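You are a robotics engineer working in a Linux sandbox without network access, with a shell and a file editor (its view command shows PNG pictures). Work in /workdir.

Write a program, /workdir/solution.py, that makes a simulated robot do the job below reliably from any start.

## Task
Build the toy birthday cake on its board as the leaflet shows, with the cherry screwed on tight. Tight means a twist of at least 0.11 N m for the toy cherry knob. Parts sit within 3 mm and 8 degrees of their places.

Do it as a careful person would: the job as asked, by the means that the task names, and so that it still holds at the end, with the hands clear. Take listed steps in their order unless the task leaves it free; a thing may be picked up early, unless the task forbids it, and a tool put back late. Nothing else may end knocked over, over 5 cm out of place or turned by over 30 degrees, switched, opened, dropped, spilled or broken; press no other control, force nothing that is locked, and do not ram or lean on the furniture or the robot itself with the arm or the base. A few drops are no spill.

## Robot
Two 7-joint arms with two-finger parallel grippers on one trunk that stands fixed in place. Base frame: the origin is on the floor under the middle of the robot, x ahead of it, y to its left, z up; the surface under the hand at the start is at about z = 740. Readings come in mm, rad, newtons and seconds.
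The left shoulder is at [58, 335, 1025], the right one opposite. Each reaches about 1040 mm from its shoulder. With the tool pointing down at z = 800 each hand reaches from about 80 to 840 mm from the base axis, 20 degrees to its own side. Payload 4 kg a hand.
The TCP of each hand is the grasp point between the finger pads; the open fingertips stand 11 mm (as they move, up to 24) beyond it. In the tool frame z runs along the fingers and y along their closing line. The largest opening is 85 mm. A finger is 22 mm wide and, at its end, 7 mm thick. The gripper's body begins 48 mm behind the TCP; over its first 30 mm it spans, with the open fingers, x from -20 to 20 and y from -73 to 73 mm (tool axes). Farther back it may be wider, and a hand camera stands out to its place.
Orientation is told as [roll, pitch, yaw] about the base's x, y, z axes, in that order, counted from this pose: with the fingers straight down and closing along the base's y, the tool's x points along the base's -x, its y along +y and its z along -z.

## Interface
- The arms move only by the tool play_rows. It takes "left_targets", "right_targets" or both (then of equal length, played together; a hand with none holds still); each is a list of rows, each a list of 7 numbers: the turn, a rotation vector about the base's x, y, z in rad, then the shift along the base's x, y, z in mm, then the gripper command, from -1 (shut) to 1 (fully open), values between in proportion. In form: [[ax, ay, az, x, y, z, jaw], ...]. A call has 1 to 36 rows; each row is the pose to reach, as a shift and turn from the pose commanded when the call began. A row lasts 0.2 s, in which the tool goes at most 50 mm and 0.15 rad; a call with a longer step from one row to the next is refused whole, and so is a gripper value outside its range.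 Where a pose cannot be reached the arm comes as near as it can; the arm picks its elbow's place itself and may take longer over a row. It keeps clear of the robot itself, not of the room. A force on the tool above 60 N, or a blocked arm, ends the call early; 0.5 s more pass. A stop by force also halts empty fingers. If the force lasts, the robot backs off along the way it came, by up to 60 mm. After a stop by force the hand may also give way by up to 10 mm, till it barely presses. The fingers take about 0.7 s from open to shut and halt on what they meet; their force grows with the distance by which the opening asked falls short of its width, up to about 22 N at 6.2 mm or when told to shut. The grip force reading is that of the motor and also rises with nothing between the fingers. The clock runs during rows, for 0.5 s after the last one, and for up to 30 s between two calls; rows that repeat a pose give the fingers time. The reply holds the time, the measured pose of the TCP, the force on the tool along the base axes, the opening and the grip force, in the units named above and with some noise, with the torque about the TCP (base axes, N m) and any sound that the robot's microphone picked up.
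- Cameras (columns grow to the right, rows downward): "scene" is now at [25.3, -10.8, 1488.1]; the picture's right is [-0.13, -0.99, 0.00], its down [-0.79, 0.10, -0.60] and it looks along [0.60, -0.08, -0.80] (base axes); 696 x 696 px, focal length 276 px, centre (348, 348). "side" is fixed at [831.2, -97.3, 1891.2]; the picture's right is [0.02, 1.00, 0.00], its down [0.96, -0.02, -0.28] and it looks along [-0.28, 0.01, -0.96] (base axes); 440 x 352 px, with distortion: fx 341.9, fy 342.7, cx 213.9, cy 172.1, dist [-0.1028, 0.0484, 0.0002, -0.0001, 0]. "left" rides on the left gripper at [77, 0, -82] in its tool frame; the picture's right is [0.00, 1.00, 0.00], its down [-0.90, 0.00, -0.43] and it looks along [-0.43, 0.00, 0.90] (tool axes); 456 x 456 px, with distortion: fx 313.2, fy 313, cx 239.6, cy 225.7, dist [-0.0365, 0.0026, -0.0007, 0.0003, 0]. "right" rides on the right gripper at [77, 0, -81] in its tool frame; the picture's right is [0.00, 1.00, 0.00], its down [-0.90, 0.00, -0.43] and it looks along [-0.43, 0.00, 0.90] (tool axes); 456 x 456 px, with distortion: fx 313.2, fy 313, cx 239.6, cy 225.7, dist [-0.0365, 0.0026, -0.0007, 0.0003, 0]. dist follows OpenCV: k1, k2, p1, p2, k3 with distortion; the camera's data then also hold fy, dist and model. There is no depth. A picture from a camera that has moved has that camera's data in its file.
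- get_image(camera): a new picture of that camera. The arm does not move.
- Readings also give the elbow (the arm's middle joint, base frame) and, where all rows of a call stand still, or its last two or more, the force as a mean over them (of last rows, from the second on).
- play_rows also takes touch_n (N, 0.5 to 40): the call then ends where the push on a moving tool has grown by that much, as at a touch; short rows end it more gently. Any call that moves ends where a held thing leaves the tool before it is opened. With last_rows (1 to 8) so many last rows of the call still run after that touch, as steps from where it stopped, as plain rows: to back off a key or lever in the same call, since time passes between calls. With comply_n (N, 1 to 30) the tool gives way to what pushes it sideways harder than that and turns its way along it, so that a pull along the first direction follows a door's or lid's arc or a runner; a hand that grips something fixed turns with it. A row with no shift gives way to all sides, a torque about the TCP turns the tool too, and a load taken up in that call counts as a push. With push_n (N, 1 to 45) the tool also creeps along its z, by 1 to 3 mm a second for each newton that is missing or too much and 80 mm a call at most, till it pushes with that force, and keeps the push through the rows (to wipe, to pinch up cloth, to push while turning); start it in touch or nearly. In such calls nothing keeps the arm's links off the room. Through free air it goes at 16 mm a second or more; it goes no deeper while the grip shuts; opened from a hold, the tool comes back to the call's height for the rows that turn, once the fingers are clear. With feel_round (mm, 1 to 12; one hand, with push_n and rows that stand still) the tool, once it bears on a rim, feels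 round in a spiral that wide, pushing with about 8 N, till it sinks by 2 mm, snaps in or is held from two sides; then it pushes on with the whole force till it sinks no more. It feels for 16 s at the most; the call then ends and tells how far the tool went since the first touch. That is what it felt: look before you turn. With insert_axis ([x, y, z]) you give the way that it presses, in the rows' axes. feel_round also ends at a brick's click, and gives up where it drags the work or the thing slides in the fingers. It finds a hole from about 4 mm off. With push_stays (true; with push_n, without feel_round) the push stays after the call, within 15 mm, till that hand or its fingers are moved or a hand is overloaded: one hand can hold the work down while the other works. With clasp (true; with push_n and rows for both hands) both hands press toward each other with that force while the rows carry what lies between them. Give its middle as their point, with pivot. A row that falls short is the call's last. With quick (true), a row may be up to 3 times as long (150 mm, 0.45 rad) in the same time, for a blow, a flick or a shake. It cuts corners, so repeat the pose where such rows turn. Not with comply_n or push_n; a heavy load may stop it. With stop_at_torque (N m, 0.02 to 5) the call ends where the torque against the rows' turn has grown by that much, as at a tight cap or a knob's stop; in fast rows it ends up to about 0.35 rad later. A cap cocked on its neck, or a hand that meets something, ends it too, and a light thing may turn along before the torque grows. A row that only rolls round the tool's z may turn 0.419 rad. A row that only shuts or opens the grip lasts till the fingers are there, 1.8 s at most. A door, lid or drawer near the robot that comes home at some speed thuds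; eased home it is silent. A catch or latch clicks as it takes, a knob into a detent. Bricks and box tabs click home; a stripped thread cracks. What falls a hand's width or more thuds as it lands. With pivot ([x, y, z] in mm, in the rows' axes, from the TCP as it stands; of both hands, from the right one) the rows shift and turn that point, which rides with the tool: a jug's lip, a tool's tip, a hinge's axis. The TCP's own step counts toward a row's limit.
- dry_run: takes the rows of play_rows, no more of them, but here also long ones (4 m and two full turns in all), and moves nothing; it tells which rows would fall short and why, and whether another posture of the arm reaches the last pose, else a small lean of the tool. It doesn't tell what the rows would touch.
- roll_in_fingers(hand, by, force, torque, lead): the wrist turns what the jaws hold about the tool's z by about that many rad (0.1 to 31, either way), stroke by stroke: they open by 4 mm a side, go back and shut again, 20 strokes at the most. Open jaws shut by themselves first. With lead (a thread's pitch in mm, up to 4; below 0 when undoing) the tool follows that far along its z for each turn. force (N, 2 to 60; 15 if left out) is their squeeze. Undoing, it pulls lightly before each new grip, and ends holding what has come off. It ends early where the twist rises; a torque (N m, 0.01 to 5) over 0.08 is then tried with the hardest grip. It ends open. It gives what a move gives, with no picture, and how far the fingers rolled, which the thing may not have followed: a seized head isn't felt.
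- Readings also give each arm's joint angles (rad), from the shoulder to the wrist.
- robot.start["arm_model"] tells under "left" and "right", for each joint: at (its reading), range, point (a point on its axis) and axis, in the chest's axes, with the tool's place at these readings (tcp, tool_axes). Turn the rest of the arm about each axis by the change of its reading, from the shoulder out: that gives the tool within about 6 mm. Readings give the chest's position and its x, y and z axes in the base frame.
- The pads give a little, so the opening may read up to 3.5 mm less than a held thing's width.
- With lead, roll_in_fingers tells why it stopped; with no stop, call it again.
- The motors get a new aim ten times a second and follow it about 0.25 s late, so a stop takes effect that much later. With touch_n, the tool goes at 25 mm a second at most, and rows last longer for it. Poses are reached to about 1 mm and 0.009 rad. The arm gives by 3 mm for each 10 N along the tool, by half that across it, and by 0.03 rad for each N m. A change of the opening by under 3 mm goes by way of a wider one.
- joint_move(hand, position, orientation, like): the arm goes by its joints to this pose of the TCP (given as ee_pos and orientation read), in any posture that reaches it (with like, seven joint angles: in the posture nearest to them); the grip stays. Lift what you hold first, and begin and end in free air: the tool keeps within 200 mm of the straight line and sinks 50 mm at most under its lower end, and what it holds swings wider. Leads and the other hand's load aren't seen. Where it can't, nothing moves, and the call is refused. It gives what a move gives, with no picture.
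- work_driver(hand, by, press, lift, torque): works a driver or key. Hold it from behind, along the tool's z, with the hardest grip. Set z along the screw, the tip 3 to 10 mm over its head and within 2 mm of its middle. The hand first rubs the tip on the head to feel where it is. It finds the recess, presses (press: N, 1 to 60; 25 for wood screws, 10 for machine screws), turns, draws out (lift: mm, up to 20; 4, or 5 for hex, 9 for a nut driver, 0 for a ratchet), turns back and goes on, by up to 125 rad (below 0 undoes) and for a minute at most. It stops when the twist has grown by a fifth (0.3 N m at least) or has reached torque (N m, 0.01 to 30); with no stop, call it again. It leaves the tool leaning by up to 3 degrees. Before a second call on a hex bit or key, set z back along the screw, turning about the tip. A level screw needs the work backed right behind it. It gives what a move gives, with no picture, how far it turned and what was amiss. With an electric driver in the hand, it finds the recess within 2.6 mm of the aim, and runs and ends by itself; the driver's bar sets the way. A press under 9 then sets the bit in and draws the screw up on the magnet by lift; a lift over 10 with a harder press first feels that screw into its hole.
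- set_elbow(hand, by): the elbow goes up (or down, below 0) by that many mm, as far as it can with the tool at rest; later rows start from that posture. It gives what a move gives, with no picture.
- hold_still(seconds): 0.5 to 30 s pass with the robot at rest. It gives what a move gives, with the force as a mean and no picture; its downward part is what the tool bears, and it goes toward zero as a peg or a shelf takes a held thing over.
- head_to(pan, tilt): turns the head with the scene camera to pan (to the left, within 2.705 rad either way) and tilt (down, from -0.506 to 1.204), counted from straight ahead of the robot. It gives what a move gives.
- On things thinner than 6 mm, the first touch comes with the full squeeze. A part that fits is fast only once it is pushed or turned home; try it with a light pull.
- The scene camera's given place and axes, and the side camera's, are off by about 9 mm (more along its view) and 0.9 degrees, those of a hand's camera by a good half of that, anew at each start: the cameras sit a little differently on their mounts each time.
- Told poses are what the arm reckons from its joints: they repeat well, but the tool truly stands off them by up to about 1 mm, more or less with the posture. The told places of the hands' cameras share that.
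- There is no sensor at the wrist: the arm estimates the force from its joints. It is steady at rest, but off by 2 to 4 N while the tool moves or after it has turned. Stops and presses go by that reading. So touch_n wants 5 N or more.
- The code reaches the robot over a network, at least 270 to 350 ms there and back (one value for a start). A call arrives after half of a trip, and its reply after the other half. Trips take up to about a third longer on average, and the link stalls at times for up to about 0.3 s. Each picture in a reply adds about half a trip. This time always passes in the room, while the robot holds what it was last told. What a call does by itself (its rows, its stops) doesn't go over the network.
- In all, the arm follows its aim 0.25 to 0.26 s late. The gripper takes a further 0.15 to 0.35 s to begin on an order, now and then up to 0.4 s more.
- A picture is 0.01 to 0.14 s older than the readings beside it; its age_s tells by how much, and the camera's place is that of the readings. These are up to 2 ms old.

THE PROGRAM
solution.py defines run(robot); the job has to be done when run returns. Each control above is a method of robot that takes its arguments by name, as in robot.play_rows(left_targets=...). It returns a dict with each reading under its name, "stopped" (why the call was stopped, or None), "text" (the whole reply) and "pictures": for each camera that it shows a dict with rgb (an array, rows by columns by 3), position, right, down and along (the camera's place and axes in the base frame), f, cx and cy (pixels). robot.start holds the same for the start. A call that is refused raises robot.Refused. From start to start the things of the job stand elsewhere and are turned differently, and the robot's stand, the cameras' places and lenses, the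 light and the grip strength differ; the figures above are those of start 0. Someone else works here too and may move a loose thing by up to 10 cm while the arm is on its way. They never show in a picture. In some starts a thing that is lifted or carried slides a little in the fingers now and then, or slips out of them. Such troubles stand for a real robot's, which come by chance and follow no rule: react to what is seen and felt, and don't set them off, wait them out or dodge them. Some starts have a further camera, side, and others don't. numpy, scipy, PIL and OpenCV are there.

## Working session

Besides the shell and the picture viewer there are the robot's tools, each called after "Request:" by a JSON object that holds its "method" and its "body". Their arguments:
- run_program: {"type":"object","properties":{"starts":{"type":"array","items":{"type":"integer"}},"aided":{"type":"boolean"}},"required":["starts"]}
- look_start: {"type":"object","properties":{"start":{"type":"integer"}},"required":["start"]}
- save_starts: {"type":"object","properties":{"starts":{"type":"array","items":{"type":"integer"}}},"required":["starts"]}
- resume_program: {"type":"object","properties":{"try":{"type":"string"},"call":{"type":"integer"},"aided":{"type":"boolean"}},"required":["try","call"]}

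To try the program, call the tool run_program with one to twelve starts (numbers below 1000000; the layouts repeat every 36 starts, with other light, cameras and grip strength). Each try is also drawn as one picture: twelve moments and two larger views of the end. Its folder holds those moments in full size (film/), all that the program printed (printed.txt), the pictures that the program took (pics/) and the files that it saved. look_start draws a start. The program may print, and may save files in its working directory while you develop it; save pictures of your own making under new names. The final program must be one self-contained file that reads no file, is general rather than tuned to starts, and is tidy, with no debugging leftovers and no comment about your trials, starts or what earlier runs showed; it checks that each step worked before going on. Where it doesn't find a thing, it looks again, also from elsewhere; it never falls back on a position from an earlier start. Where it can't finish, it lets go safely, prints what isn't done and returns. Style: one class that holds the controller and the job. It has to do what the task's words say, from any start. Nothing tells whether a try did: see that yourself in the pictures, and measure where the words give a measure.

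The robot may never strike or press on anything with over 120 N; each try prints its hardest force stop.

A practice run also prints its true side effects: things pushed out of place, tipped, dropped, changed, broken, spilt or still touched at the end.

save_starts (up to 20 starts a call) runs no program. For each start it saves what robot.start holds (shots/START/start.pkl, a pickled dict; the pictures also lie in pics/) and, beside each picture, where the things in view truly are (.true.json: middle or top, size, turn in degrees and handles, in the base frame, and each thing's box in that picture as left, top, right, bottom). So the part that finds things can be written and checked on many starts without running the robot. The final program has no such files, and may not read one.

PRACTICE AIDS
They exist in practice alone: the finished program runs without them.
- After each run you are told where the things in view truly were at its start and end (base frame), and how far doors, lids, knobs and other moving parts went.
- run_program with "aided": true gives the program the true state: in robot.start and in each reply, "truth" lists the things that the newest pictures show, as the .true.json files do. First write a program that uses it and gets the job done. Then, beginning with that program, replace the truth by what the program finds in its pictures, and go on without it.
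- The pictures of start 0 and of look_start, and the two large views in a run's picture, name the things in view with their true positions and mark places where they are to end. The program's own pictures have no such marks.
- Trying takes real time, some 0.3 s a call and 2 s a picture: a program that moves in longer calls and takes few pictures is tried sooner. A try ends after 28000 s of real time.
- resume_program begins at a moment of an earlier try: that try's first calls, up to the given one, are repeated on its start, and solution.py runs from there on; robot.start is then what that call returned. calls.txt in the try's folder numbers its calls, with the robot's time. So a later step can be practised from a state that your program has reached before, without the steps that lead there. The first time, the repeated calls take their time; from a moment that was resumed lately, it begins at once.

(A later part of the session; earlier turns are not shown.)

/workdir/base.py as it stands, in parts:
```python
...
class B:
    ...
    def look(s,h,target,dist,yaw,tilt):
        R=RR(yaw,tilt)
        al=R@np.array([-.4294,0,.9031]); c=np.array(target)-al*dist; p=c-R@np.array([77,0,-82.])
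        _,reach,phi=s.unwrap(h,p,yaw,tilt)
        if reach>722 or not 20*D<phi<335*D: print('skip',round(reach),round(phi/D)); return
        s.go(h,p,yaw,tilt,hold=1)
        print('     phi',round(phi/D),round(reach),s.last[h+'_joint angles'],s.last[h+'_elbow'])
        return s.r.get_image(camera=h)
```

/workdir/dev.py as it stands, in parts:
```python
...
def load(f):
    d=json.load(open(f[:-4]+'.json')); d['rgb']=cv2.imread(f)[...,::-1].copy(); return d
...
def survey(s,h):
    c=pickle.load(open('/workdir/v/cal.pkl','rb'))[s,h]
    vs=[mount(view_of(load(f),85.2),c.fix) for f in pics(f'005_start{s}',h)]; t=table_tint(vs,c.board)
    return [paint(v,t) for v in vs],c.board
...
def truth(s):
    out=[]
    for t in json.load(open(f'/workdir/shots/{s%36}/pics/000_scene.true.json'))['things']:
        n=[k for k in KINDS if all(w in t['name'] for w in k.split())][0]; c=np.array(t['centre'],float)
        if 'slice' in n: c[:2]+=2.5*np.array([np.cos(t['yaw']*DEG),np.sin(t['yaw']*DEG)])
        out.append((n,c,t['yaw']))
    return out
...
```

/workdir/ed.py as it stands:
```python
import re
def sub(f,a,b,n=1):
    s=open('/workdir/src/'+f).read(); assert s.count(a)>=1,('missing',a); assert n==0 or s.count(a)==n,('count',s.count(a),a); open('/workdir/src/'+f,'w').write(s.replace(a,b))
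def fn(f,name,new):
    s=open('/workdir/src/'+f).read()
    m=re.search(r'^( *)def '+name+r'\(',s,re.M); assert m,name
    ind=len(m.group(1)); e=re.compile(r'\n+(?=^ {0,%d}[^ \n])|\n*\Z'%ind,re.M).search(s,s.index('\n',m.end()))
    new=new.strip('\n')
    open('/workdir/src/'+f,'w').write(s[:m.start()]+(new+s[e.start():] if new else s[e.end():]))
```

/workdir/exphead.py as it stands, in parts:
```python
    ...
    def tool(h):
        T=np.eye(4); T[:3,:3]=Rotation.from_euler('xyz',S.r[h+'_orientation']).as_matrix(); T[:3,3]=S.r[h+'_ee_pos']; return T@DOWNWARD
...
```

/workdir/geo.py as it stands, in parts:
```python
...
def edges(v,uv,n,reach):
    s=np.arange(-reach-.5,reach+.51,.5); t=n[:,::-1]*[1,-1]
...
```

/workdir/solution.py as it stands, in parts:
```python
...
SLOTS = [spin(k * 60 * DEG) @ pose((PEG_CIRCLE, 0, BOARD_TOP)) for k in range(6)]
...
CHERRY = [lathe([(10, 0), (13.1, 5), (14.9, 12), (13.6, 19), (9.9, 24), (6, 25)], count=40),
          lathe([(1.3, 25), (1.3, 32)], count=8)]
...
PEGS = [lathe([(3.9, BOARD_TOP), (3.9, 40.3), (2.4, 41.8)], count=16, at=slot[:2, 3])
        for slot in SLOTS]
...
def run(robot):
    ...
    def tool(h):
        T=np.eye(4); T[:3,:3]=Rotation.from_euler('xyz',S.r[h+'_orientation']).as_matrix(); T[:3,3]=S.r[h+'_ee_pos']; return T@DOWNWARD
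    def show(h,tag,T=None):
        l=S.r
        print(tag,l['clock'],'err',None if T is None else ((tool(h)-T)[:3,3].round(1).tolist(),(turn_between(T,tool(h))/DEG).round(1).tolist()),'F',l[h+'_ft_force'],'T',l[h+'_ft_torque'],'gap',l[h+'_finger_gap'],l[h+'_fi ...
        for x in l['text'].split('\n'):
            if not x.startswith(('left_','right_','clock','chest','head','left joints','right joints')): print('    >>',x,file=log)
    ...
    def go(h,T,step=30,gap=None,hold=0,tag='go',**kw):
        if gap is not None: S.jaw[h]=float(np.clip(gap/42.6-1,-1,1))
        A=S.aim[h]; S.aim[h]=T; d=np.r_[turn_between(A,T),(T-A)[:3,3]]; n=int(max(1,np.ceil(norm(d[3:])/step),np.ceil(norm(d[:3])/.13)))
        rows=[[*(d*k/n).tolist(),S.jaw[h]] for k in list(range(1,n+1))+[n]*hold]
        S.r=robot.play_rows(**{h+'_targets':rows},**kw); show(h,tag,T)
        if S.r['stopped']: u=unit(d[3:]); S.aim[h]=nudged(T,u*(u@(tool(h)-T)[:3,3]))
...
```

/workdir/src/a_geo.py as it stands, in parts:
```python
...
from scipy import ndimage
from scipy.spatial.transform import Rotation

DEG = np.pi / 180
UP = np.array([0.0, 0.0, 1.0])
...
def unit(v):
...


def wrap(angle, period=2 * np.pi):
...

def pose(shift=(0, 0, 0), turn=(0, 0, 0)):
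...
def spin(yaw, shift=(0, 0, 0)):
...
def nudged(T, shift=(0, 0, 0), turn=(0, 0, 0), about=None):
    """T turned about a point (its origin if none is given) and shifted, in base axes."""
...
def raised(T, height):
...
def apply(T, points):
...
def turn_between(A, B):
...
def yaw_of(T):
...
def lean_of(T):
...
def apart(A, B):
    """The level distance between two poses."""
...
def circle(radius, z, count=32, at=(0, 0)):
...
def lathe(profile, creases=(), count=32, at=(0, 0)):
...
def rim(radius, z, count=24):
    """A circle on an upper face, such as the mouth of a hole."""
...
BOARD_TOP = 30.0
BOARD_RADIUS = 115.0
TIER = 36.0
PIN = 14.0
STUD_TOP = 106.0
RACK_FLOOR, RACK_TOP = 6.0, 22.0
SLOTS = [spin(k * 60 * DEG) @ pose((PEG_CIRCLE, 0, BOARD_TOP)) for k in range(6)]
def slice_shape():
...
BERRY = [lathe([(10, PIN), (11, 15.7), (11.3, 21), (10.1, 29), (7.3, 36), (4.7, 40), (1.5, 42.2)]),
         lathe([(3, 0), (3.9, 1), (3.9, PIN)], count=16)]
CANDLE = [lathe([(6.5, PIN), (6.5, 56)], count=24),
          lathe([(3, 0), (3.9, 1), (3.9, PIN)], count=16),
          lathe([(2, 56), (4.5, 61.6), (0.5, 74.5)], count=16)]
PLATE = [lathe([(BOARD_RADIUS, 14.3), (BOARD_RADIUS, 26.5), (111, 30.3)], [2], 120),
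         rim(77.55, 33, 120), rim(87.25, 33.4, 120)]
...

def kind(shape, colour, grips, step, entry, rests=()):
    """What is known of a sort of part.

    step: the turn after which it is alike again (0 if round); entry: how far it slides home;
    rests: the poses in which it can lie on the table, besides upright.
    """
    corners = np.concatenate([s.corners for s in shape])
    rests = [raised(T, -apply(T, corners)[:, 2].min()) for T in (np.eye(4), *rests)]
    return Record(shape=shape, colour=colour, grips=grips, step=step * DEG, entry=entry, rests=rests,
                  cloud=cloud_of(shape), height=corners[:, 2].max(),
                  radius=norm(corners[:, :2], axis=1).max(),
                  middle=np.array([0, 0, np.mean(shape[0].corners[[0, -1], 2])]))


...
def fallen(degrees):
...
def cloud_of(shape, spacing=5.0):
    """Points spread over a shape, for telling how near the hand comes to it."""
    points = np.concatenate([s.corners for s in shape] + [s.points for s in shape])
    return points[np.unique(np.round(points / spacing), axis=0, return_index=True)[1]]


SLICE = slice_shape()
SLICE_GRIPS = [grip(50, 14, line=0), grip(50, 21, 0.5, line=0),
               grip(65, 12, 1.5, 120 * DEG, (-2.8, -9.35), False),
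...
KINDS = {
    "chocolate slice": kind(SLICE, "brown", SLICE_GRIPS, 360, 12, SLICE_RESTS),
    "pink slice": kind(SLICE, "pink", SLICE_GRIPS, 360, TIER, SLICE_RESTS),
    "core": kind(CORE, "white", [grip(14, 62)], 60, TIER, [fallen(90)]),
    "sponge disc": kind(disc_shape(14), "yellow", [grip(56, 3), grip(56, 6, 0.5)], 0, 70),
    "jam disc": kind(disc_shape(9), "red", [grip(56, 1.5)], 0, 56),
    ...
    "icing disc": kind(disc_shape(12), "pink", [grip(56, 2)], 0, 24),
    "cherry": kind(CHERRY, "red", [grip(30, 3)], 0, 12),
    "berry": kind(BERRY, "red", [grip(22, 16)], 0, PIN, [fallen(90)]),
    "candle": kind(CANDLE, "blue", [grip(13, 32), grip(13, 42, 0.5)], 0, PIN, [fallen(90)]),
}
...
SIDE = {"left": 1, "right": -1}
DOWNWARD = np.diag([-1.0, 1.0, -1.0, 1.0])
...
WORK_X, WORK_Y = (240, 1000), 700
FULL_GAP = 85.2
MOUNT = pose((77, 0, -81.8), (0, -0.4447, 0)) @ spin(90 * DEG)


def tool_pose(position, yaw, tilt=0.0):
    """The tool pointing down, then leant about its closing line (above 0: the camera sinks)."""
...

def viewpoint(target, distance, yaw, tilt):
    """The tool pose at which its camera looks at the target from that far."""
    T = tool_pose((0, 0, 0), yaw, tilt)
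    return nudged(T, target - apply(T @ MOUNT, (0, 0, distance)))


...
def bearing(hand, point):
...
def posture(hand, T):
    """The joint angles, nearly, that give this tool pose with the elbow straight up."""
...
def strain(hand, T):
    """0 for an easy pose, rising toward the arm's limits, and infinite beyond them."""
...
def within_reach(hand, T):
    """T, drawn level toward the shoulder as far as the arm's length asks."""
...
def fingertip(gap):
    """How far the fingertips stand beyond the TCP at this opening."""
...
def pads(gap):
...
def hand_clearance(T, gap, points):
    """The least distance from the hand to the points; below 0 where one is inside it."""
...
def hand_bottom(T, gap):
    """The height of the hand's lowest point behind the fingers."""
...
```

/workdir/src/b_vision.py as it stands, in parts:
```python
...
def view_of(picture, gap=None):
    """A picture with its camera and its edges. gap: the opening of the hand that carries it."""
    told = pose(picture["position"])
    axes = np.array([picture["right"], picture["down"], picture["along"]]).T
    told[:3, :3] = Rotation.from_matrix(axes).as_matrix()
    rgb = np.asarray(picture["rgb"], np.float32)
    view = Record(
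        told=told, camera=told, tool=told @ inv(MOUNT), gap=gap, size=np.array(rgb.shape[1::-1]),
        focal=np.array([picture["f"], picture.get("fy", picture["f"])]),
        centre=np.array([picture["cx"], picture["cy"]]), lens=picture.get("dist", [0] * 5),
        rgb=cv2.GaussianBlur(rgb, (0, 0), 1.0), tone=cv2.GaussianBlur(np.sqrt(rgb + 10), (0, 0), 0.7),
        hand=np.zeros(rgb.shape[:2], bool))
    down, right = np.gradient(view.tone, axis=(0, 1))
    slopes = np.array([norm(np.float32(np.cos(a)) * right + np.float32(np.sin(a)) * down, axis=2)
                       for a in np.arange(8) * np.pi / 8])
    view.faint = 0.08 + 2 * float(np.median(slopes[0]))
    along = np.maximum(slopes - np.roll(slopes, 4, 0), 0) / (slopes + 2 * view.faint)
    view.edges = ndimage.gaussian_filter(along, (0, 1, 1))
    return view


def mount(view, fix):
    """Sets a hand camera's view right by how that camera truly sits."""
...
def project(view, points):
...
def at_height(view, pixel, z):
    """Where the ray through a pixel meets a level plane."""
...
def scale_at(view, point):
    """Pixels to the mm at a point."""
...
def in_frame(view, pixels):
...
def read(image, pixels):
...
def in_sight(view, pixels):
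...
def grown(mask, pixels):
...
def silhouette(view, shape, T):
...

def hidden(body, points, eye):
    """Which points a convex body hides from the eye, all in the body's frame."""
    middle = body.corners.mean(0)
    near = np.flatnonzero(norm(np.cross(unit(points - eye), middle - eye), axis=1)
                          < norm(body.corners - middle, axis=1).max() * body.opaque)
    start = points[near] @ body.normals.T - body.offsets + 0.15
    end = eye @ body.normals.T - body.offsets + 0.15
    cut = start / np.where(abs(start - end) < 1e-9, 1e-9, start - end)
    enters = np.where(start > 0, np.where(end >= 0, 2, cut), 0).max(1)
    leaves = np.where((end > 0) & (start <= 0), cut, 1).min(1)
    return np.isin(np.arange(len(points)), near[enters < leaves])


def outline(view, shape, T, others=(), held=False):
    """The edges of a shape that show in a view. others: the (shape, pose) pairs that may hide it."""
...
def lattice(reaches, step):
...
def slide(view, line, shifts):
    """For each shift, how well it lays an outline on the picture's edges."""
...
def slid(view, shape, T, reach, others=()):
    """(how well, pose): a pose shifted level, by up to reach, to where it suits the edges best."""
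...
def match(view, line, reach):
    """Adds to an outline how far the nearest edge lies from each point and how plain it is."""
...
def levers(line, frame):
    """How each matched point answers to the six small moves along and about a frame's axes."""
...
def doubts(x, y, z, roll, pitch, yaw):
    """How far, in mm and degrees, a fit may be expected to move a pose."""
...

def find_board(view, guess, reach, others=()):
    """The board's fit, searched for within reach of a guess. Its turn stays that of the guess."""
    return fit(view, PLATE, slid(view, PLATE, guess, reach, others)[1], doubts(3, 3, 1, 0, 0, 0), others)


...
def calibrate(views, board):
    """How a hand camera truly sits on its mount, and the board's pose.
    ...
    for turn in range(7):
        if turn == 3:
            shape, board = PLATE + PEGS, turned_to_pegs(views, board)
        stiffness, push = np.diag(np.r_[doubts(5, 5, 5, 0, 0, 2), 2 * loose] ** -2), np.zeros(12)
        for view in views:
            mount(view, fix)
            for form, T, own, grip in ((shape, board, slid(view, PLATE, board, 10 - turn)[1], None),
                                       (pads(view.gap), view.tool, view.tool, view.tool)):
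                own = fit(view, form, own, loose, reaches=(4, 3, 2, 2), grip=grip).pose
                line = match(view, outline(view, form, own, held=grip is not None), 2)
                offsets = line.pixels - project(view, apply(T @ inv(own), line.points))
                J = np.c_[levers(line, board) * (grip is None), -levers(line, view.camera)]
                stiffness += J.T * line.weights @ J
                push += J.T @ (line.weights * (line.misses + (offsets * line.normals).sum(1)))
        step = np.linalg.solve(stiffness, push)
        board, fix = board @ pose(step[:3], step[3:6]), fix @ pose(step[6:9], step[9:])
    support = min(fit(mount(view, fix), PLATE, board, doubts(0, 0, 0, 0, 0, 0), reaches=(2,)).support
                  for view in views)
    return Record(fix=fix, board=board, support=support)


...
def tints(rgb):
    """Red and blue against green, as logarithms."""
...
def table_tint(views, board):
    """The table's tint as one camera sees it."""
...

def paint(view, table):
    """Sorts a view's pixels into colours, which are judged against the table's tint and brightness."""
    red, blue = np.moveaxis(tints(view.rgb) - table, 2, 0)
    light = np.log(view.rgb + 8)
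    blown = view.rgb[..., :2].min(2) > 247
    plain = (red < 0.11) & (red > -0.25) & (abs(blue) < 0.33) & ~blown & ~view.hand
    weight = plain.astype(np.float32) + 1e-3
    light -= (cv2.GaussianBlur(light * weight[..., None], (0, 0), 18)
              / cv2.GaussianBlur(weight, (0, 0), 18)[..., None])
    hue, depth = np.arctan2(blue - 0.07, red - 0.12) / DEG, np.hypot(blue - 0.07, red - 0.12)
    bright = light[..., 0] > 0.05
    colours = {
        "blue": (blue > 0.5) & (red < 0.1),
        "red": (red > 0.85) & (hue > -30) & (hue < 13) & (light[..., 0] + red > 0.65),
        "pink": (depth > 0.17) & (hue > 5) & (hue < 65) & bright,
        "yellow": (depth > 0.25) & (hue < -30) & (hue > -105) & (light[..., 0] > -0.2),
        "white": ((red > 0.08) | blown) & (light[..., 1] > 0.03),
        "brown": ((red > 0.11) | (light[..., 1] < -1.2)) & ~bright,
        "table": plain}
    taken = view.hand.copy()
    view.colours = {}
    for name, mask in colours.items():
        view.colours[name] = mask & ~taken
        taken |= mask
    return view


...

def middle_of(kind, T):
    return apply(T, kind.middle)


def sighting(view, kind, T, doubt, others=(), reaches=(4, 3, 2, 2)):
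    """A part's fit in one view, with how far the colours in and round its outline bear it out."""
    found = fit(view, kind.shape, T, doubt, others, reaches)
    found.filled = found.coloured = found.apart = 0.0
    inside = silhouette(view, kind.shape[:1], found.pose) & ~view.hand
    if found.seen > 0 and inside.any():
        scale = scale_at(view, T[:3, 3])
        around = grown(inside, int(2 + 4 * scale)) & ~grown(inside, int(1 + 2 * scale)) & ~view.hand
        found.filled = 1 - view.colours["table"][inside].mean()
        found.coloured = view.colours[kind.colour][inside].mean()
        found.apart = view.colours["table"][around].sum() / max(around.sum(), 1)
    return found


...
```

```bash
cd /workdir && cat > t.py <<'E'
from ed import *
f='b_vision.py'; g='a_geo.py'
sub(f,"rgb=cv2.GaussianBlur(rgb, (0, 0), 1.0)","rgb=cv2.GaussianBlur(rgb, (0, 0), 0.8)")
fn(f,'paint','''
def paint(view, table):
    """Tells of each pixel how far it has each colour, judged by the table's tint and brightness."""
    redder, bluer = np.moveaxis(tints(view.rgb) - table, 2, 0)
    blown = view.rgb[..., :2].min(2) > 247
    plain = (redder < 0.11) & (redder > -0.25) & (abs(bluer) < 0.3) & ~blown & ~view.hand
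    light, weight = np.log(view.rgb + 8), plain.astype(np.float32) + 1e-3
    light -= (cv2.GaussianBlur(light * weight[..., None], (0, 0), 18)
              / cv2.GaussianBlur(weight, (0, 0), 18)[..., None])
    balanced = view.rgb * np.exp(0.3 * (table[0] - table[1]) * np.array([-1, 0, 1]))
    red, _, blue = np.moveaxis(balanced - balanced[..., 1:2], 2, 0) / (balanced.max(2) + 4)
    hue, depth = np.arctan2(blue, red) / DEG, np.hypot(blue, red)
    dark = light[..., 0] < -0.05
    reddish = (hue > -14) & (hue < 70) & (depth > np.where(dark, 0.68, 0.13))
    pinkness = expit((hue - 6.5) / 2.5 - np.maximum(depth - 0.58, 0) / 0.04)
    colours = {
        "red": reddish * (1 - pinkness),
        "pink": reddish * pinkness,
        "blue": (blue > 0.04) & (blue - red > 0.14),
        "yellow": (hue > -125) & (hue < -35) & (depth > 0.2) & ~plain,
        "white": ((redder > 0.08) | blown) & (light[..., 1] > 0.03) & (depth < 0.3),
        "brown": ((redder > 0.11) & dark) | (light[..., 1] < -1.2)}
    colours["table"] = plain & (sum(colours.values()) == 0)
    view.colours = {name: mask * ~view.hand for name, mask in colours.items()}
    return view
''')
sub(g,"from scipy.spatial.transform import Rotation\n","from scipy.optimize import linear_sum_assignment\nfrom scipy.spatial.transform import Rotation\nfrom scipy.special import expit\n")
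sub(g,"""CANDLE = [lathe([(6.5, PIN), (6.5, 56)], count=24),
          lathe([(3, 0), (3.9, 1), (3.9, PIN)], count=16),
""","""CANDLE = [lathe([(6.5, PIN), (6.5, 56)], count=24),
""")
sub(g,"rests = [raised(T, -apply(T, corners)[:, 2].min()) for T in (np.eye(4), *rests)]","rests = [np.eye(4)] + [raised(T, -apply(T, corners)[:, 2].min()) for T in rests]")
sub(g,"[s.points for s in shape])","[s.points for s in shape] + [np.zeros((1, 3))])")
sub(g,"0, PIN, [fallen(90)]),\n    \"candle","0, PIN, [fallen(103)]),\n    \"candle")
fn(f,'fit','''
def fit(views, shape, T, doubt, others=(), reaches=(5, 4, 3, 2, 2), grip=None):
    """Moves a pose onto the pictures' edges. The doubt counts in base axes, or in a grip's frame.

    Gives the pose, the views that show it with their weights, the largest share of its outline
    that one of them shows, and the share of the outline that lies on edges.
    """
    total = np.zeros(6)
    for reach in reaches:
        lines = [(view, outline(view, shape, T, others, held=grip is not None)) for view in views]
        lines = [(view, match(view, line, reach)) for view, line in lines if len(line.points) >= 10]
        if not lines:
            return Record(pose=T, views=[], seen=0.0, support=0.0)
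        frame = pose(T[:3, 3]) if grip is None else grip
        J = np.concatenate([levers(line, frame) for _, line in lines])
        weights, misses = np.concatenate([(line.weights, line.misses) for _, line in lines], 1)
        step = np.linalg.solve(J.T * weights @ J + np.diag(doubt ** -2),
                               J.T @ (weights * misses) - total / doubt ** 2)
        total += step
        T = frame @ pose(step[:3], step[3:]) @ inv(frame) @ T
    found = Record(pose=T, views=[], weights=[], seen=max(line.share for _, line in lines))
    supports = []
    for view, line in lines:
        scale = scale_at(view, T[:3, 3])
        left = (line.misses - levers(line, frame) @ step) / (0.7 + 0.3 * scale)
        supports.append(np.average(line.plain * np.exp(-left ** 4), weights=line.lengths))
        found.views.append(view)
        found.weights.append(line.share ** 2 * scale * abs(unit(T[:3, 3] - view.camera[:3, 3])[2]))
    found.support = float(np.average(supports, weights=found.weights))
    return found
''')
sub(f,"fit(view, PLATE, slid","fit([view], PLATE, slid"); sub(f,"fit(view, form,","fit([view], form,"); sub(f,"fit(mount(view, fix),","fit([mount(view, fix)],")
s=open('src/'+f).read(); s=s[:s.index('def sighting(')]+'''def sighting(views, kind, T, doubt, others=(), reaches=(4, 3, 2, 2)):
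    """A part's fit, with the belief (0 to 1) that its edges and colours give in it."""
    views = [view for view in views if in_frame(view, project(view, middle_of(kind, T)))]
    found = fit(views, kind.shape, T, doubt, others, reaches)
    found.kind, found.belief, shares = kind, 0.0, []
    for view in found.views:
        scale, table = scale_at(view, T[:3, 3]), view.colours["table"]
        inside = silhouette(view, kind.shape[:1], found.pose)
        around = grown(inside, int(2 + 4 * scale)) & ~grown(inside, int(1 + 2 * scale))
        shares.append([image[mask].sum() / max((mask & ~view.hand).sum(), 1) for image, mask in
                       ((table, inside), (view.colours[kind.colour], inside), (table, around))])
    if shares:
        empty, coloured, clear = np.average(shares, 0, found.weights)
        if kind.shape is CANDLE:
            coloured, clear = 4 * coloured, 1
        found.belief = found.support * (1 - empty) * min(1, coloured / 0.6) ** 0.4 * min(1, clear / 0.35)
    return found


def resting_doubt(kind, T):
    if lean_of(T) > 45 * DEG and kind.shape is not SLICE:
        return doubts(3, 3, 1.5, 3, 3, 4)
    return doubts(3, 3, 0.15, 0, 0, 4 * (kind.step > 0))


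def blobs(view, mask, table, least, most):
    """(pixel, radius in pixels) of a mask's round spots whose radii lie between so many mm."""
    room = cv2.distanceTransform(mask.astype(np.uint8), cv2.DIST_L2, 5)
    smooth = cv2.GaussianBlur(room, (0, 0), 2)
    peaks = np.argwhere((smooth == ndimage.maximum_filter(smooth, 7)) & (room > 2))[:, ::-1]
    spots = []
    for pixel in peaks[np.argsort(-read(room, peaks))]:
        if all(norm(pixel - other) > 1.2 * radius for other, radius in spots):
            spots.append((pixel, read(room, pixel)))
    return [(pixel, radius) for pixel, radius in spots
            if least < radius / scale_at(view, at_height(view, pixel, table + 15)) < most]


def candidates(view, kind, table, others, lying):
    """Sightings in one view that may be parts of this kind, apart from the things known."""
    unknown = ~view.hand
    for shape, T in others:
        unknown &= ~grown(silhouette(view, shape, T), 2)
    coloured = view.colours[kind.colour] * unknown
    rests = [raised(T, table) for T in (kind.rests if lying else kind.rests[:1])]
    if kind.shape is CANDLE:
        spots = blobs(view, grown(ndimage.uniform_filter(coloured * 1.0, 3) > 0.3, 5), table, 1, 22)
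        rests.append(raised(rests[0], RACK_FLOOR))
    else:
        girth = min(kind.radius, 26)
        spots = blobs(view, ~grown(~grown(~view.colours["table"] & unknown, 4), 4), table,
                      0.55 * girth, 1.35 * girth + 6)
    for (pixel, radius), rest in product(spots, rests):
        spot = at_height(view, pixel, middle_of(kind, rest)[2])
        steepness = unit(view.camera[:3, 3] - spot)[2]
        if (WORK_X[0] < spot[0] < WORK_X[1] and abs(spot[1]) < WORK_Y and steepness > 0.45
                and read(coloured, pixel + lattice((0.7, 0.7), 0.1) * radius).mean() > 0.05):
            period = kind.step if lean_of(rest) < 45 * DEG else 2 * np.pi
            turned = [spin(yaw) @ rest for yaw in np.arange(0, period + 1e-3, 7.5 * DEG)]
            reach = 24 if kind.shape is CANDLE else 6 + kind.height / 8 + kind.radius / 8
            _, T = max((slid(view, kind.shape, nudged(T, spot - middle_of(kind, T)), reach)
                        for T in turned), key=first)
            found = sighting([view], kind, T, resting_doubt(kind, T), others)
            if found.seen > 0.5 and found.belief > 0.2:
                yield found


def distinct(sightings):
    """The sightings, best first, without those that lie where a better one does."""
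    kept = []
    for found in sorted(sightings, key=lambda found: -found.belief):
        if not any(coincide(found, other) for other in kept):
            kept.append(found)
    return kept


def coincide(a, b):
    way = middle_of(a.kind, a.pose) - middle_of(b.kind, b.pose)
    return norm(way[:2]) < 8 + min(a.kind.radius, 20) + min(b.kind.radius, 20)


def find_parts(views, names, table, others, lying):
    """A sighting, or None, for each name: together, the reading of the views that is most believed."""
    sightings = []
    for name in dict.fromkeys(names):
        kind, tried = KINDS[name], []
        singles = [found for view in views
                   for found in candidates(view, kind, table, others, lying or kind.shape is BERRY)]
        for T in (found.pose for found in sorted(singles, key=lambda found: -found.belief)):
            if all(abs(apply(T, kind.cloud) - apply(A, kind.cloud)).max() > 3 for A in tried):
                tried.append(T)
                sightings.append(sighting(views, kind, T, resting_doubt(kind, T), others))
    spots = distinct(sightings)
    nothing = Record(belief=0.0)
    table = [[max((found for found in sightings if found.kind is KINDS[name] and coincide(found, spot)),
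                  key=lambda found: found.belief, default=nothing) for spot in spots]
             + [nothing] * len(names) for name in names]
    _, columns = linear_sum_assignment([[-found.belief ** 2 for found in row] for row in table])
    return [row[k] if row[k].belief > 0.2 else None for row, k in zip(table, columns)]
'''
open('src/'+f,'w').write(s)
E
python3 t.py; cat >> dev.py <<'E'
NAMES=['chocolate slice']*3+['pink slice']*3+['core','sponge disc','jam disc','cream disc','sponge disc','icing disc','cherry']+['berry']*3+['candle']*3
def judge(s,names,res):
    tr=truth(s); out=[]
    for n,r in zip(names,res):
        if r is None: out.append(n[:4]+':NONE'); continue
        m=middle_of(r.kind,r.pose); d,nm=min((norm(c[:2]-m[:2]),nm) for nm,c,y in tr)
        out.append('%s %.2f/%d%s:%s'%(n[:3],r.belief,len(r.views),'L%d'%(lean_of(r.pose)/DEG) if lean_of(r.pose)>.8 else 'z%d'%round(r.pose[2,3]-740) if n=='candle' else '',('%.0f'%d if nm==n else 'WRONG'+nm[:4]) if d<15 else '(%d,%d)'%tuple(m[:2])))
    return ' | '.join(out)
E
cat > tdet.py <<'E'
from dev import *
for s in map(int,sys.argv[1:]):
    (a,B),(b,_)=survey(s,'left'),survey(s,'right'); t=time.time()
    print(s,judge(s,NAMES,find_parts(a+b,NAMES,740,[(PLATE,B)],False)),round(time.time()-t))
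E
export OMP_NUM_THREADS=1; (python3 tdet.py 13 22 5 > v/1.txt 2>&1 & python3 tdet.py 15 34 3 > v/2.txt 2>&1; wait); cat v/1.txt v/2.txt
```

```text
13 cho 0.71/3:1 | cho 0.67/3:0 | cho 0.80/4:1 | pin 0.83/3:1 | pin 0.80/4:2 | pin 0.74/8:1 | cor 0.65/4:1 | spo 0.74/2:1 | jam 0.74/3:1 | cre 0.70/1:0 | spo 0.67/3:0 | ici 0.75/5:0 | che 0.72/4:(847,-199) | ber 0.76/2:(840,374) | ber 0.56/5:1 | ber 0.74/6:1 | can 0.70/5z6:(751,220) | can 0.60/5z0:(752,224) | can 0.61/3z6:2 9
22 cho 0.62/5:2 | cho 0.63/3:2 | cho 0.59/8:1 | pin 0.76/2:2 | pin 0.33/2:6 | pin 0.69/5:2 | cor 0.56/2:1 | spo 0.68/6:1 | jam 0.60/2:2 | cre 0.63/3:1 | spo 0.74/3:1 | ici 0.69/2:0 | che 0.44/2:(837,-388) | ber 0.74/2:0 | ber 0.55/4:1 | ber 0.64/2L104:(700,343) | can 0.61/4z6:1 | can 0.59/3z6:1 | can 0.67/5z6:(741,87) 8
5 cho 0.62/7:0 | cho 0.75/4:1 | cho 0.59/5:1 | pin 0.69/4:0 | pin 0.65/6:1 | pin 0.68/5:2 | cor 0.69/3:1 | spo 0.70/3:0 | jam 0.62/7:2 | cre 0.79/2:3 | spo 0.66/5:2 | ici 0.74/2:2 | che 0.70/3:(507,-417) | ber 0.55/3:(522,181) | ber 0.53/4:2 | ber 0.50/7L102:7 | can 0.58/5z6:(723,127) | can 0.58/4z0:7 | can 0.52/4z6:3 10
15 cho 0.81/3:1 | cho 0.66/2:0 | cho 0.77/3:1 | pin 0.71/5:1 | pin 0.65/7:1 | pin 0.26/2:1 | cor 0.52/3:1 | spo 0.61/4:1 | jam 0.62/3:1 | cre 0.62/3:0 | spo 0.67/6:1 | ici 0.69/4:0 | che 0.60/2:(702,-453) | ber 0.73/6:2 | ber 0.64/9:(645,207) | ber 0.60/2:0 | can 0.72/6z6:(725,208) | can 0.68/4z6:1 | can 0.59/6z0:(726,211) 11
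34 cho 0.76/4:0 | cho 0.62/5:2 | cho 0.64/6:1 | pin 0.82/3:1 | pin 0.82/5:1 | pin 0.69/3:1 | cor 0.71/4:0 | spo 0.83/3:1 | jam 0.90/3:0 | cre 0.55/4:1 | spo 0.76/6:1 | ici 0.74/7:1 | che 0.82/2:(310,-28) | ber 0.78/5:0 | ber 0.85/2:0 | ber 0.72/7:(787,267) | can 0.70/4z6:(716,313) | can 0.61/1z0:2 | cand:NONE 9
3 cho 0.73/3:1 | cho 0.71/3:1 | cho 0.59/2:3 | pin 0.62/2:1 | pin 0.61/4:2 | pin 0.49/5:1 | cor 0.55/4:0 | spo 0.62/6:1 | jam 0.76/1:1 | cre 0.67/3:0 | spo 0.58/3:0 | ici 0.68/3:1 | che 0.46/3:(692,-354) | ber 0.64/2:(390,246) | ber 0.52/7:0 | ber 0.45/7:0 | can 0.55/4z6:(727,269) | can 0.39/1z6:(965,646) | cand:NONE 7
```

```bash
cd /workdir && cat > t.py <<'E'
from ed import *
f='b_vision.py'
sub(f,"        rests.append(raised(rests[0], RACK_FLOOR))\n","        rests[0] = raised(rests[0], RACK_FLOOR)\n")
sub(f,"doubts(3, 3, 0.15, 0, 0, 4 * (kind.step > 0))","doubts(3, 3, 1 if kind.shape is CANDLE else 0.15, 0, 0, 4 * (kind.step > 0))")
s=open('src/'+f).read(); a=s.index('def distinct('); b=s.index('def coincide'); s=s[:a]+s[b:]
s=s[:s.index("    spots = distinct(sightings)")]+'''    spots = []
    for found in sorted(sightings, key=lambda found: -found.belief):
        spot = next((spot for spot in spots if coincide(found, spot[0])), [])
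        spots += [] if spot else [spot]
        spot.append(found)
    nothing = Record(belief=DOUBTFUL)
    choices = [[next((found for found in spot if found.kind is KINDS[name]), nothing)
                for spot in spots + [[]] * len(names)] for name in names]
    _, columns = linear_sum_assignment([[-found.belief ** 2 for found in row] for row in choices])
    return [None if row[k] is nothing else row[k] for row, k in zip(choices, columns)]
'''
s=s.replace("def middle_of(","DOUBTFUL = 0.3\n\n\ndef middle_of(")
open('src/'+f,'w').write(s)
E
python3 t.py; cat > t.py <<'E'
from dev import *
fix=pickle.load(open('v/fix0.pkl','rb')); B=spin(.525,(619.5,-50.1,740))
def V(run,n,gap):
    f=glob.glob(f'runs/{run}*/pics/{n:03d}_*.png')[0]; return mount(view_of(load(f),gap),fix[f.split('_')[-1][:-4]])
for n in (323,326,328,331,333,336,338,341,343,346,348,351,353,356,358,361):
    v=V('007',n,45); T=max((fit([v],CHERRY,B@pose((0,0,124+z)),doubts(.3,.3,3,0,0,0),grip=B@pose((0,0,130))) for z in (0,3,6,20)),key=lambda r:r.support)
    print(n,(T.pose[:3,3]-B[:3,3]-[0,0,124]).round(1),round(T.support,2),round(v.tool[2,3]-fingertip(30)-864,1),end=' | ')
print()
up=lambda z:B@pose((0,0,30+z)); placed=[]
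for run,n,name,G,e in [('006',21,'chocolate slice',B@SLOTS[0],20),('006',47,'chocolate slice',B@SLOTS[2],20),('006',73,'chocolate slice',B@SLOTS[4],20),('006',99,'pink slice',B@SLOTS[1],44),('006',122,'pink slice',B@SLOTS[3],44),('006',145,'core',up(0)@spin(.524),44),('006',167,'sponge disc',up(36),78),('006',189,'jam disc',up(50),64),('006',212,'cream disc',up(59),55),('006',255,'icing disc',up(82),32),('006',276,'cherry',up(94),20),('006',301,'berry',raised(B@SLOTS[2],22),22),('006',323,'berry',raised(B@SLOTS[0],22),22),('006',365,'candle',raised(B@SLOTS[3],22),22)]:
    k=KINDS[name]; v=V(run,n,k.grips[0].width); T=raised(G,e); g=v.tool@pose((0,0,12))
    a=fit([v],k.shape,T,doubts(2,.3,.2,0,.3,1),grip=g); b=fit([v],k.shape,T,doubts(3,.3,3,0,5,1),grip=g)
    r=fit([v],PLATE+PEGS,B,doubts(1,1,.5,0,0,.3),placed+[(k.shape,T)])
    print(name[:6],'tight',(a.pose-T)[:3,3].round(1),round(a.support,2),'loose',(b.pose-T)[:3,3].round(1),round(lean_of(b.pose)/DEG,1),round(b.support,2),'board',(r.pose-B)[:3,3].round(1),round(r.support,2),round(r.seen,2),end=' ')
    if name in('berry','candle'): S=raised(G,-22); r=fit([v],SLICE,S,doubts(.6,.6,.1,0,0,1.5),[p for p in placed if apart(p[1],S)>1]+[(k.shape,T)]); print('host',(r.pose-S)[:3,3].round(1),round(r.support,2),round(r.seen,2),end='')
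    print()
    if 'slice' in name: placed.append((k.shape,G))
E
python3 t.py
```

```text
323 [-0.  -0.4 21. ] 0.65 23.2 | 326 [ 0.4 -0.1  6.7] 0.76 8.8 | 328 [ 0.  -0.2  6.2] 0.92 8.1 | 331 [ 0.2 -0.3  5.8] 0.92 7.7 | 333 [ 0.1 -0.2  5.2] 0.91 7.9 | 336 [-0.1 -0.2  4.7] 0.94 6.7 | 338 [-0.2 -0.1  4. ] 0.92 6.1 | 341 [-0.1 -0.1  3.5] 0.92 5.8 | 343 [-0.2 -0.1  2.9] 0.92 4.9 | 346 [-0.5 -0.   2.5] 0.92 5.0 | 348 [ 0.  -0.1  1.8] 0.93 5.0 | 351 [ 0.  -0.2  1.3] 0.92 4.8 | 353 [ 0.1 -0.1  0.7] 0.9 4.5 | 356 [-0.5 -0.1 -0.5] 0.91 4.7 | 358 [-0.1  0.  -0.3] 0.9 5.1 | 361 [ 0.2 -0.1 -1.3] 0.93 65.1 | 
chocol tight [0.4 0.2 0.4] 0.47 loose [ 0.5 -0.2  1.4] 1.0 0.56 board [0.2 0.7 0.1] 0.88 0.49 
chocol tight [ 0.2  0.4 -0.2] 0.39 loose [ 0.5  1.4 -0.2] 1.8 0.38 board [ 0.3  0.4 -0.3] 0.84 0.45 
chocol tight [-0.4 -0.1 -0.1] 0.38 loose [-0.  -0.2 -0.5] 0.2 0.38 board [ 0.1  0.5 -1.1] 0.64 0.35 
pink s tight [ 0.   0.7 -0. ] 0.92 loose [ 0.1  0.7 -0.1] 0.5 0.92 board [ 0.2 -0.6  0.1] 0.68 0.37 
pink s tight [-0.7  0.1  0.1] 0.46 loose [-0.7 -0.   0.4] 0.0 0.47 board [-0.1 -0.3 -0.1] 0.66 0.36 
core tight [ 0.5  0.5 -0.2] 0.65 loose [ 0.5  0.9 -1.1] 0.4 0.7 board [ 0.  -0.2 -0.3] 0.74 0.65 
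sponge tight [ 0.3 -0.3  0.1] 0.84 loose [ 0.2 -0.5  0.4] 0.5 0.83 board [-0.1 -0.3 -0.1] 0.77 0.63 
jam di tight [ 0.   0.  -0.2] 0.51 loose [ 0.5  0.7 -0.8] 2.7 0.82 board [-0.  -0.1 -0.1] 0.78 0.62 
cream  tight [ 0.  -0.2  0. ] 0.75 loose [ 0.1 -0.7  0. ] 4.1 0.9 board [-0.1 -0.7 -0.3] 0.77 0.54 
icing  tight [-0.2  0.2  0.2] 0.76 loose [-0.1  0.2  0.2] 2.0 0.79 board [-0.3 -0.6 -0.1] 0.76 0.54 
cherry tight [0.4 0.3 0. ] 0.4 loose [ 0.8  0.9 -0.1] 2.6 0.38 board [ 0.  -0.3 -0.1] 0.77 0.64 
berry tight [-0.4 -0.1  0. ] 0.75 loose [-0.4 -0.1  0.7] 1.4 0.79 board [-0.1  0.1  0.3] 0.52 0.29 host [-0.3 -0.6  0. ] 0.41 0.56
berry tight [-1.1  0.9 -0.2] 0.63 loose [-1.8  1.6  0.3] 3.1 0.64 board [ 0.6  0.7 -0.6] 0.68 0.46 host [0.5 0.5 0. ] 0.76 0.7
candle tight [-0.   0.6  0. ] 0.53 loose [0.8 0.8 4.9] 2.6 0.48 board [-0.1  0.8 -0. ] 0.72 0.42 host [-0.7  0.4  0. ] 0.5 0.7
```

```bash
cd /workdir && cat > t.py <<'E'
from dev import *
for h in SIDE:
    for y in (1,2,3,4,5): print(h,y,posture(h,tool_pose((600,330*SIDE[h],900),y))[[0,4,6]],end='; ')
    print()
E
python3 t.py
cat > src/c_plan.py <<'E'


# ---------------------------------------------------------------- the room

def clutter_of(views, table, known, candles):
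    """Points on whatever else stands on the table, and the spots where the table is bare.

    Such things are taken to rise from their near edge as steeply as the leaflet does.
    """
    xs, ys = np.arange(350, 1100, 10), np.arange(-750, 751, 10)
    cells = np.stack(np.meshgrid(xs, ys, [table], indexing="ij"), -1)[:, :, 0]
    bare, covered = np.zeros((2, len(xs), len(ys)), bool)
    for view in views:
        pixels = project(view, cells)
        other = ~view.colours["table"]
        bare |= in_sight(view, pixels) & ~read(grown(other, 3), pixels)
        covered |= in_sight(view, pixels) & read(other & ~grown(covered_by(view, known), 6), pixels)
    covered = ndimage.binary_opening(covered & ~bare, np.ones((3, 3)))
    run = np.zeros(covered.shape)
    for k in range(1, len(xs)):
        run[k] = (run[k - 1] + 10) * (covered[k] | ((run[k - 1] > 60) & ~bare[k]))
    heights = np.minimum(260, 1.75 * run)
    for T in candles:
        rack = norm(cells[..., :2] - T[:2, 3], axis=2) < 75
        heights[rack] = RACK_TOP * (heights[rack] > 0)
    lowest = ndimage.minimum_filter(heights, 3)
    points = [cells[(heights >= z) & (lowest < z + 10)] + z * UP for z in range(10, 261, 10)]
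    return np.concatenate(points), cells[bare]


def near(points, spot, reach):
    return points[(abs(points[:, :2] - spot[:2]) < reach).all(1)]


# ---------------------------------------------------------------- paths and grasps

def glide(hand, A, B, step, turn=0.13):
    """Poses from A to B in steps of at most so much, turning the way that the wrist allows."""
    leans = [unit(np.cross(T[:3, 2], UP)) * lean_of(T @ DOWNWARD) for T in (A, B)]
    yaws = [yaw_of(pose(turn=-lean) @ T @ DOWNWARD) for lean, T in zip(leans, (A, B))]
    joints = posture(hand, B) - posture(hand, A)
    swing = -SIDE[hand] * (joints[0] + joints[6] + joints[4] * np.cos(posture(hand, B)[5]))
    swing += wrap(yaws[1] - yaws[0] - swing)
    shift, lean = (B - A)[:3, 3], leans[1] - leans[0]
    count = int(max(norm(shift) / step, np.hypot(swing, 1.3 * norm(lean)) / turn)) + 1
    return [pose(A[:3, 3] + s * shift, leans[0] + s * lean) @ spin(yaws[0] + s * swing) @ DOWNWARD
            for s in np.arange(1, count + 1) / count]


def approach_of(T):
    """The way out of a grasp: upward, but within the plane of the pads."""
    return unit(UP - T[2, 1] * T[:3, 1])


def effort(hand, T, gap, lift, obstacles):
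    """What speaks against working at a tool pose: the arm's strain, its lean and want of room."""
    cost = strain(hand, T)
    if cost < np.inf:
        cost = (cost + strain(hand, raised(T, lift))) / 2 + (lean_of(T @ DOWNWARD) / (35 * DEG)) ** 2
    if cost < np.inf:
        floor = min(hand_bottom(T, gap), pad_bottom(T, gap)) - 1
        room = hand_clearance(T, gap, obstacles[obstacles[:, 2] > floor])
        cost += (max(9 - room, 0) / 4) ** 2 + 30 * (room < 0)
    return cost


def pad_bottom(T, gap):
    corners = [(x, y, fingertip(gap) - 4.6) for x in (-6.4, 6.4) for y in (-gap / 2 - 7, gap / 2 + 7)]
    return apply(T, corners)[:, 2].min() - 4.6


def grasps(kind, T, table, obstacles, placing):
    """The ways in which either hand can hold a part that has this pose, each with its cost."""
    obstacles, ways = near(obstacles, T[:3, 3], 230), []
    for (number, grip), tilt in product(enumerate(kind.grips), np.arange(-105, 106, 7.5) * DEG):
        if placing and not (grip.places and abs(tilt) < kind.most_tilt):
            continue
        yaws = np.arange(24) * 15 * DEG if grip.line is None else grip.line + np.array([90, 270]) * DEG
        middle = (*grip.at, grip.height + 6.4 * (abs(np.cos(tilt)) + abs(np.sin(tilt))) + 4.6)
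        gap = grip.width + (LET_GO if placing else ROUND_PART)
        for yaw in yaws:
            tool = T @ tool_pose(middle, yaw, tilt) @ pose((0, 0, 11 - fingertip(grip.width)))
            if tool[2, 2] > -0.45 or abs(tool[2, 1]) > (0.2 if grip.line is None else 0.55):
                continue
            tool = nudged(tool, approach_of(tool) * max(table + 1.5 - pad_bottom(tool, grip.width), 0))
            for hand in SIDE:
                cost = effort(hand, tool, gap, kind.entry + 20 if placing else 50, obstacles)
                if cost < np.inf and hand_bottom(tool, gap) > table + 4:
                    alike = round(yaw / DEG) % round(kind.step / DEG or 1)
                    ways.append(Record(hand=hand, grip=grip, tool=tool, key=(hand, number, tilt, alike),
                                       cost=cost + grip.cost + 5 * abs(tool[2, 1]),
                                       roll=posture(hand, tool)[6]))
    return ways


def cheapest(takings, settings):
    """(cost, taking) of the best pair of grasps that hold the part in the same way."""
    by_key = {}
    for setting in settings:
        by_key.setdefault(setting.key, []).append(setting)
    return min(((a.cost + b.cost + 0.15 * abs(a.roll - b.roll), a)
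                for a in takings for b in by_key.get(a.key, ())), key=first, default=(np.inf, None))


def leaflet():
    """The parts in the leaflet's order, each with its seat on the board and the part it goes onto."""
    parts = []

    def add(name, seat, host=None):
        parts.append(Record(name=name, kind=KINDS[name], seat=seat, host=host,
                            pose=None, last_seen=None, placed=False))
        return parts[-1]

    chocolate = [add("chocolate slice", slot) for slot in SLOTS[0::2]]
    pink = [add("pink slice", slot) for slot in SLOTS[1::2]]
    core, level = add("core", pose(BOARD_TOP * UP)), BOARD_TOP + TIER
    for name in ("sponge disc", "jam disc", "cream disc", "sponge disc", "icing disc", "cherry"):
        level += add(name, pose(level * UP), core).kind.height
    for name, hosts in (("berry", chocolate), ("candle", pink)):
        for host in hosts:
            add(name, raised(host.seat, TIER - PIN), host)
    return parts
E
cat > src/d_job.py <<'E'


# ---------------------------------------------------------------- the job

class CakeBuilder:
    """Finds the parts and sets them into the cake one by one, checking each."""

    def __init__(self, robot):
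        self.robot = robot
        self.reading = robot.start
        self.aim = {hand: self.tool(hand) for hand in SIDE}
        self.opening = dict.fromkeys(SIDE, FULL_GAP)
        self.table = 740.0
        self.fix, self.tint = {}, {}
        self.board = self.hold = self.working = None
        self.clutter = self.bare = np.zeros((0, 3))
        self.parts = leaflet()
        self.tight = False

    def run(self):
        try:
            self.survey()
            for part in self.parts:
                self.install(part)
        except (RuntimeError, self.robot.Refused) as trouble:
            print("Stopped:", trouble)
        self.withdraw()
        missing = [part.name for part in self.parts if not part.placed]
        missing += [] if self.tight else ["screwing the cherry tight"]
        print("Not done: " + ", ".join(missing) if missing else "The cake is built and the cherry is tight.")

    def withdraw(self):
        """Sets down whatever is held and takes the hands clear."""
        try:
            if self.hold:
                self.put_aside()
            self.change_hands(None)
        except (RuntimeError, self.robot.Refused) as trouble:
            print("Could not take the hands clear:", trouble)

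    # ------------------------------------------------------------ moving

    def tool(self, hand):
        turn = Rotation.from_euler("xyz", self.reading[hand + "_orientation"]).as_rotvec()
        return pose(self.reading[hand + "_ee_pos"], turn) @ DOWNWARD

    def gap(self, hand):
        return self.reading[hand + "_finger_gap"]

    def play(self, hand, path, touching=False, **options):
        """Leads the tool through these poses. False if it was stopped or fell short."""
        jaw = float(np.clip(2 * self.opening[hand] / FULL_GAP - 1, -1, 1))
        while path:
            start, rows = self.aim[hand], []
            while path and len(rows) < 36 and (not rows or norm(rows[-1][:3]) < 2.6):
                self.aim[hand], path = path[0], path[1:]
                row = np.r_[turn_between(start, self.aim[hand]), (self.aim[hand] - start)[:3, 3], jaw]
                rows.append(row.tolist())
            self.reading = self.robot.play_rows(**{hand + "_targets": rows}, **options)
            aim, tool = self.aim[hand], self.tool(hand)
            dbg_move(self, hand, len(rows), options)  # dbg
            if self.reading["stopped"] or "out of reach" in self.reading["text"]:
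                self.aim[hand] = tool
                return False
        if not touching:
            # Rows count from the pose last commanded, which the readings tell only with some scatter.
            off = (tool - aim)[:3, 3]
            trust = 0.35 if norm(off) < 1.2 else 0.9
            self.aim[hand] = nudged(aim, trust * off, trust * turn_between(aim, tool))
        return True

    def move(self, hand, T, step=15, **options):
        return self.play(hand, glide(hand, self.aim[hand], T, step), **options)

    def set_jaws(self, hand, opening):
        self.opening[hand] = opening
        self.play(hand, [self.aim[hand]] * 2, touching=True)

    def swing(self, hand, T):
        """Moves by the joints, into the posture with the elbow up."""
        angles = Rotation.from_matrix((T @ DOWNWARD)[:3, :3]).as_euler("xyz")
        self.reading = self.robot.joint_move(hand=hand, position=T[:3, 3].tolist(),
                                             orientation=angles.tolist(), like=posture(hand, T).tolist())
        self.aim[hand] = self.tool(hand)
        log("  swing", hand, T[:3, 3], (self.tool(hand) - T)[:3, 3], self.reading["stopped"])  # dbg

    def aloft(self, hand, T, height):
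        """T, raised to at least that height over the table."""
        return within_reach(hand, raised(T, max(self.table + height - T[2, 3], 0)))

    def room_at(self, T, gap, obstacles):
        """How far the hand, and what it holds, stay from the obstacles."""
        obstacles = near(obstacles, T[:3, 3], 250)
        room = hand_clearance(T, gap, obstacles)
        if self.hold:
            load = apply(T @ self.hold.pose, self.hold.part.kind.cloud)
            low, high = load.min(0), load.max(0)
            below = near(obstacles, (low + high) / 2, (high - low)[:2] / 2 + 20)
            room = min(room, low[2] - below[:, 2].max(initial=self.table + 70) - 5)
        return room

    def route(self, hand, T):
        """A level path, high enough to clear everything, from over the tool to over T."""
        A, obstacles, routes = self.aim[hand], self.obstacles(), []
        lowest = max(min(A[2, 3], T[2, 3]) - self.table, 100 if self.hold else 150)
        for height in np.arange(lowest, max(lowest + 1, 340), 20):
            start, end = self.aloft(hand, A, height), self.aloft(hand, T, height)
            straight = [start] + glide(hand, start, end, 30)
            for bow in (0, min(apart(A, T) / 4, 90)):
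                path = [within_reach(hand, nudged(P, (-bow * np.sin(np.pi * k / (len(straight) - 1)), 0, 0)))
                        for k, P in enumerate(straight)]
                routes.append((min(self.room_at(P, self.gap(hand), obstacles) for P in path), path))
                if routes[-1][0] > 20:
                    return path
        return max(routes, key=first)[1]

    def travel(self, hand, T, opening=None):
        """Goes up, across and down to T. The jaws take the opening at the top of the way."""
        self.change_hands(hand)
        path = self.route(hand, T)
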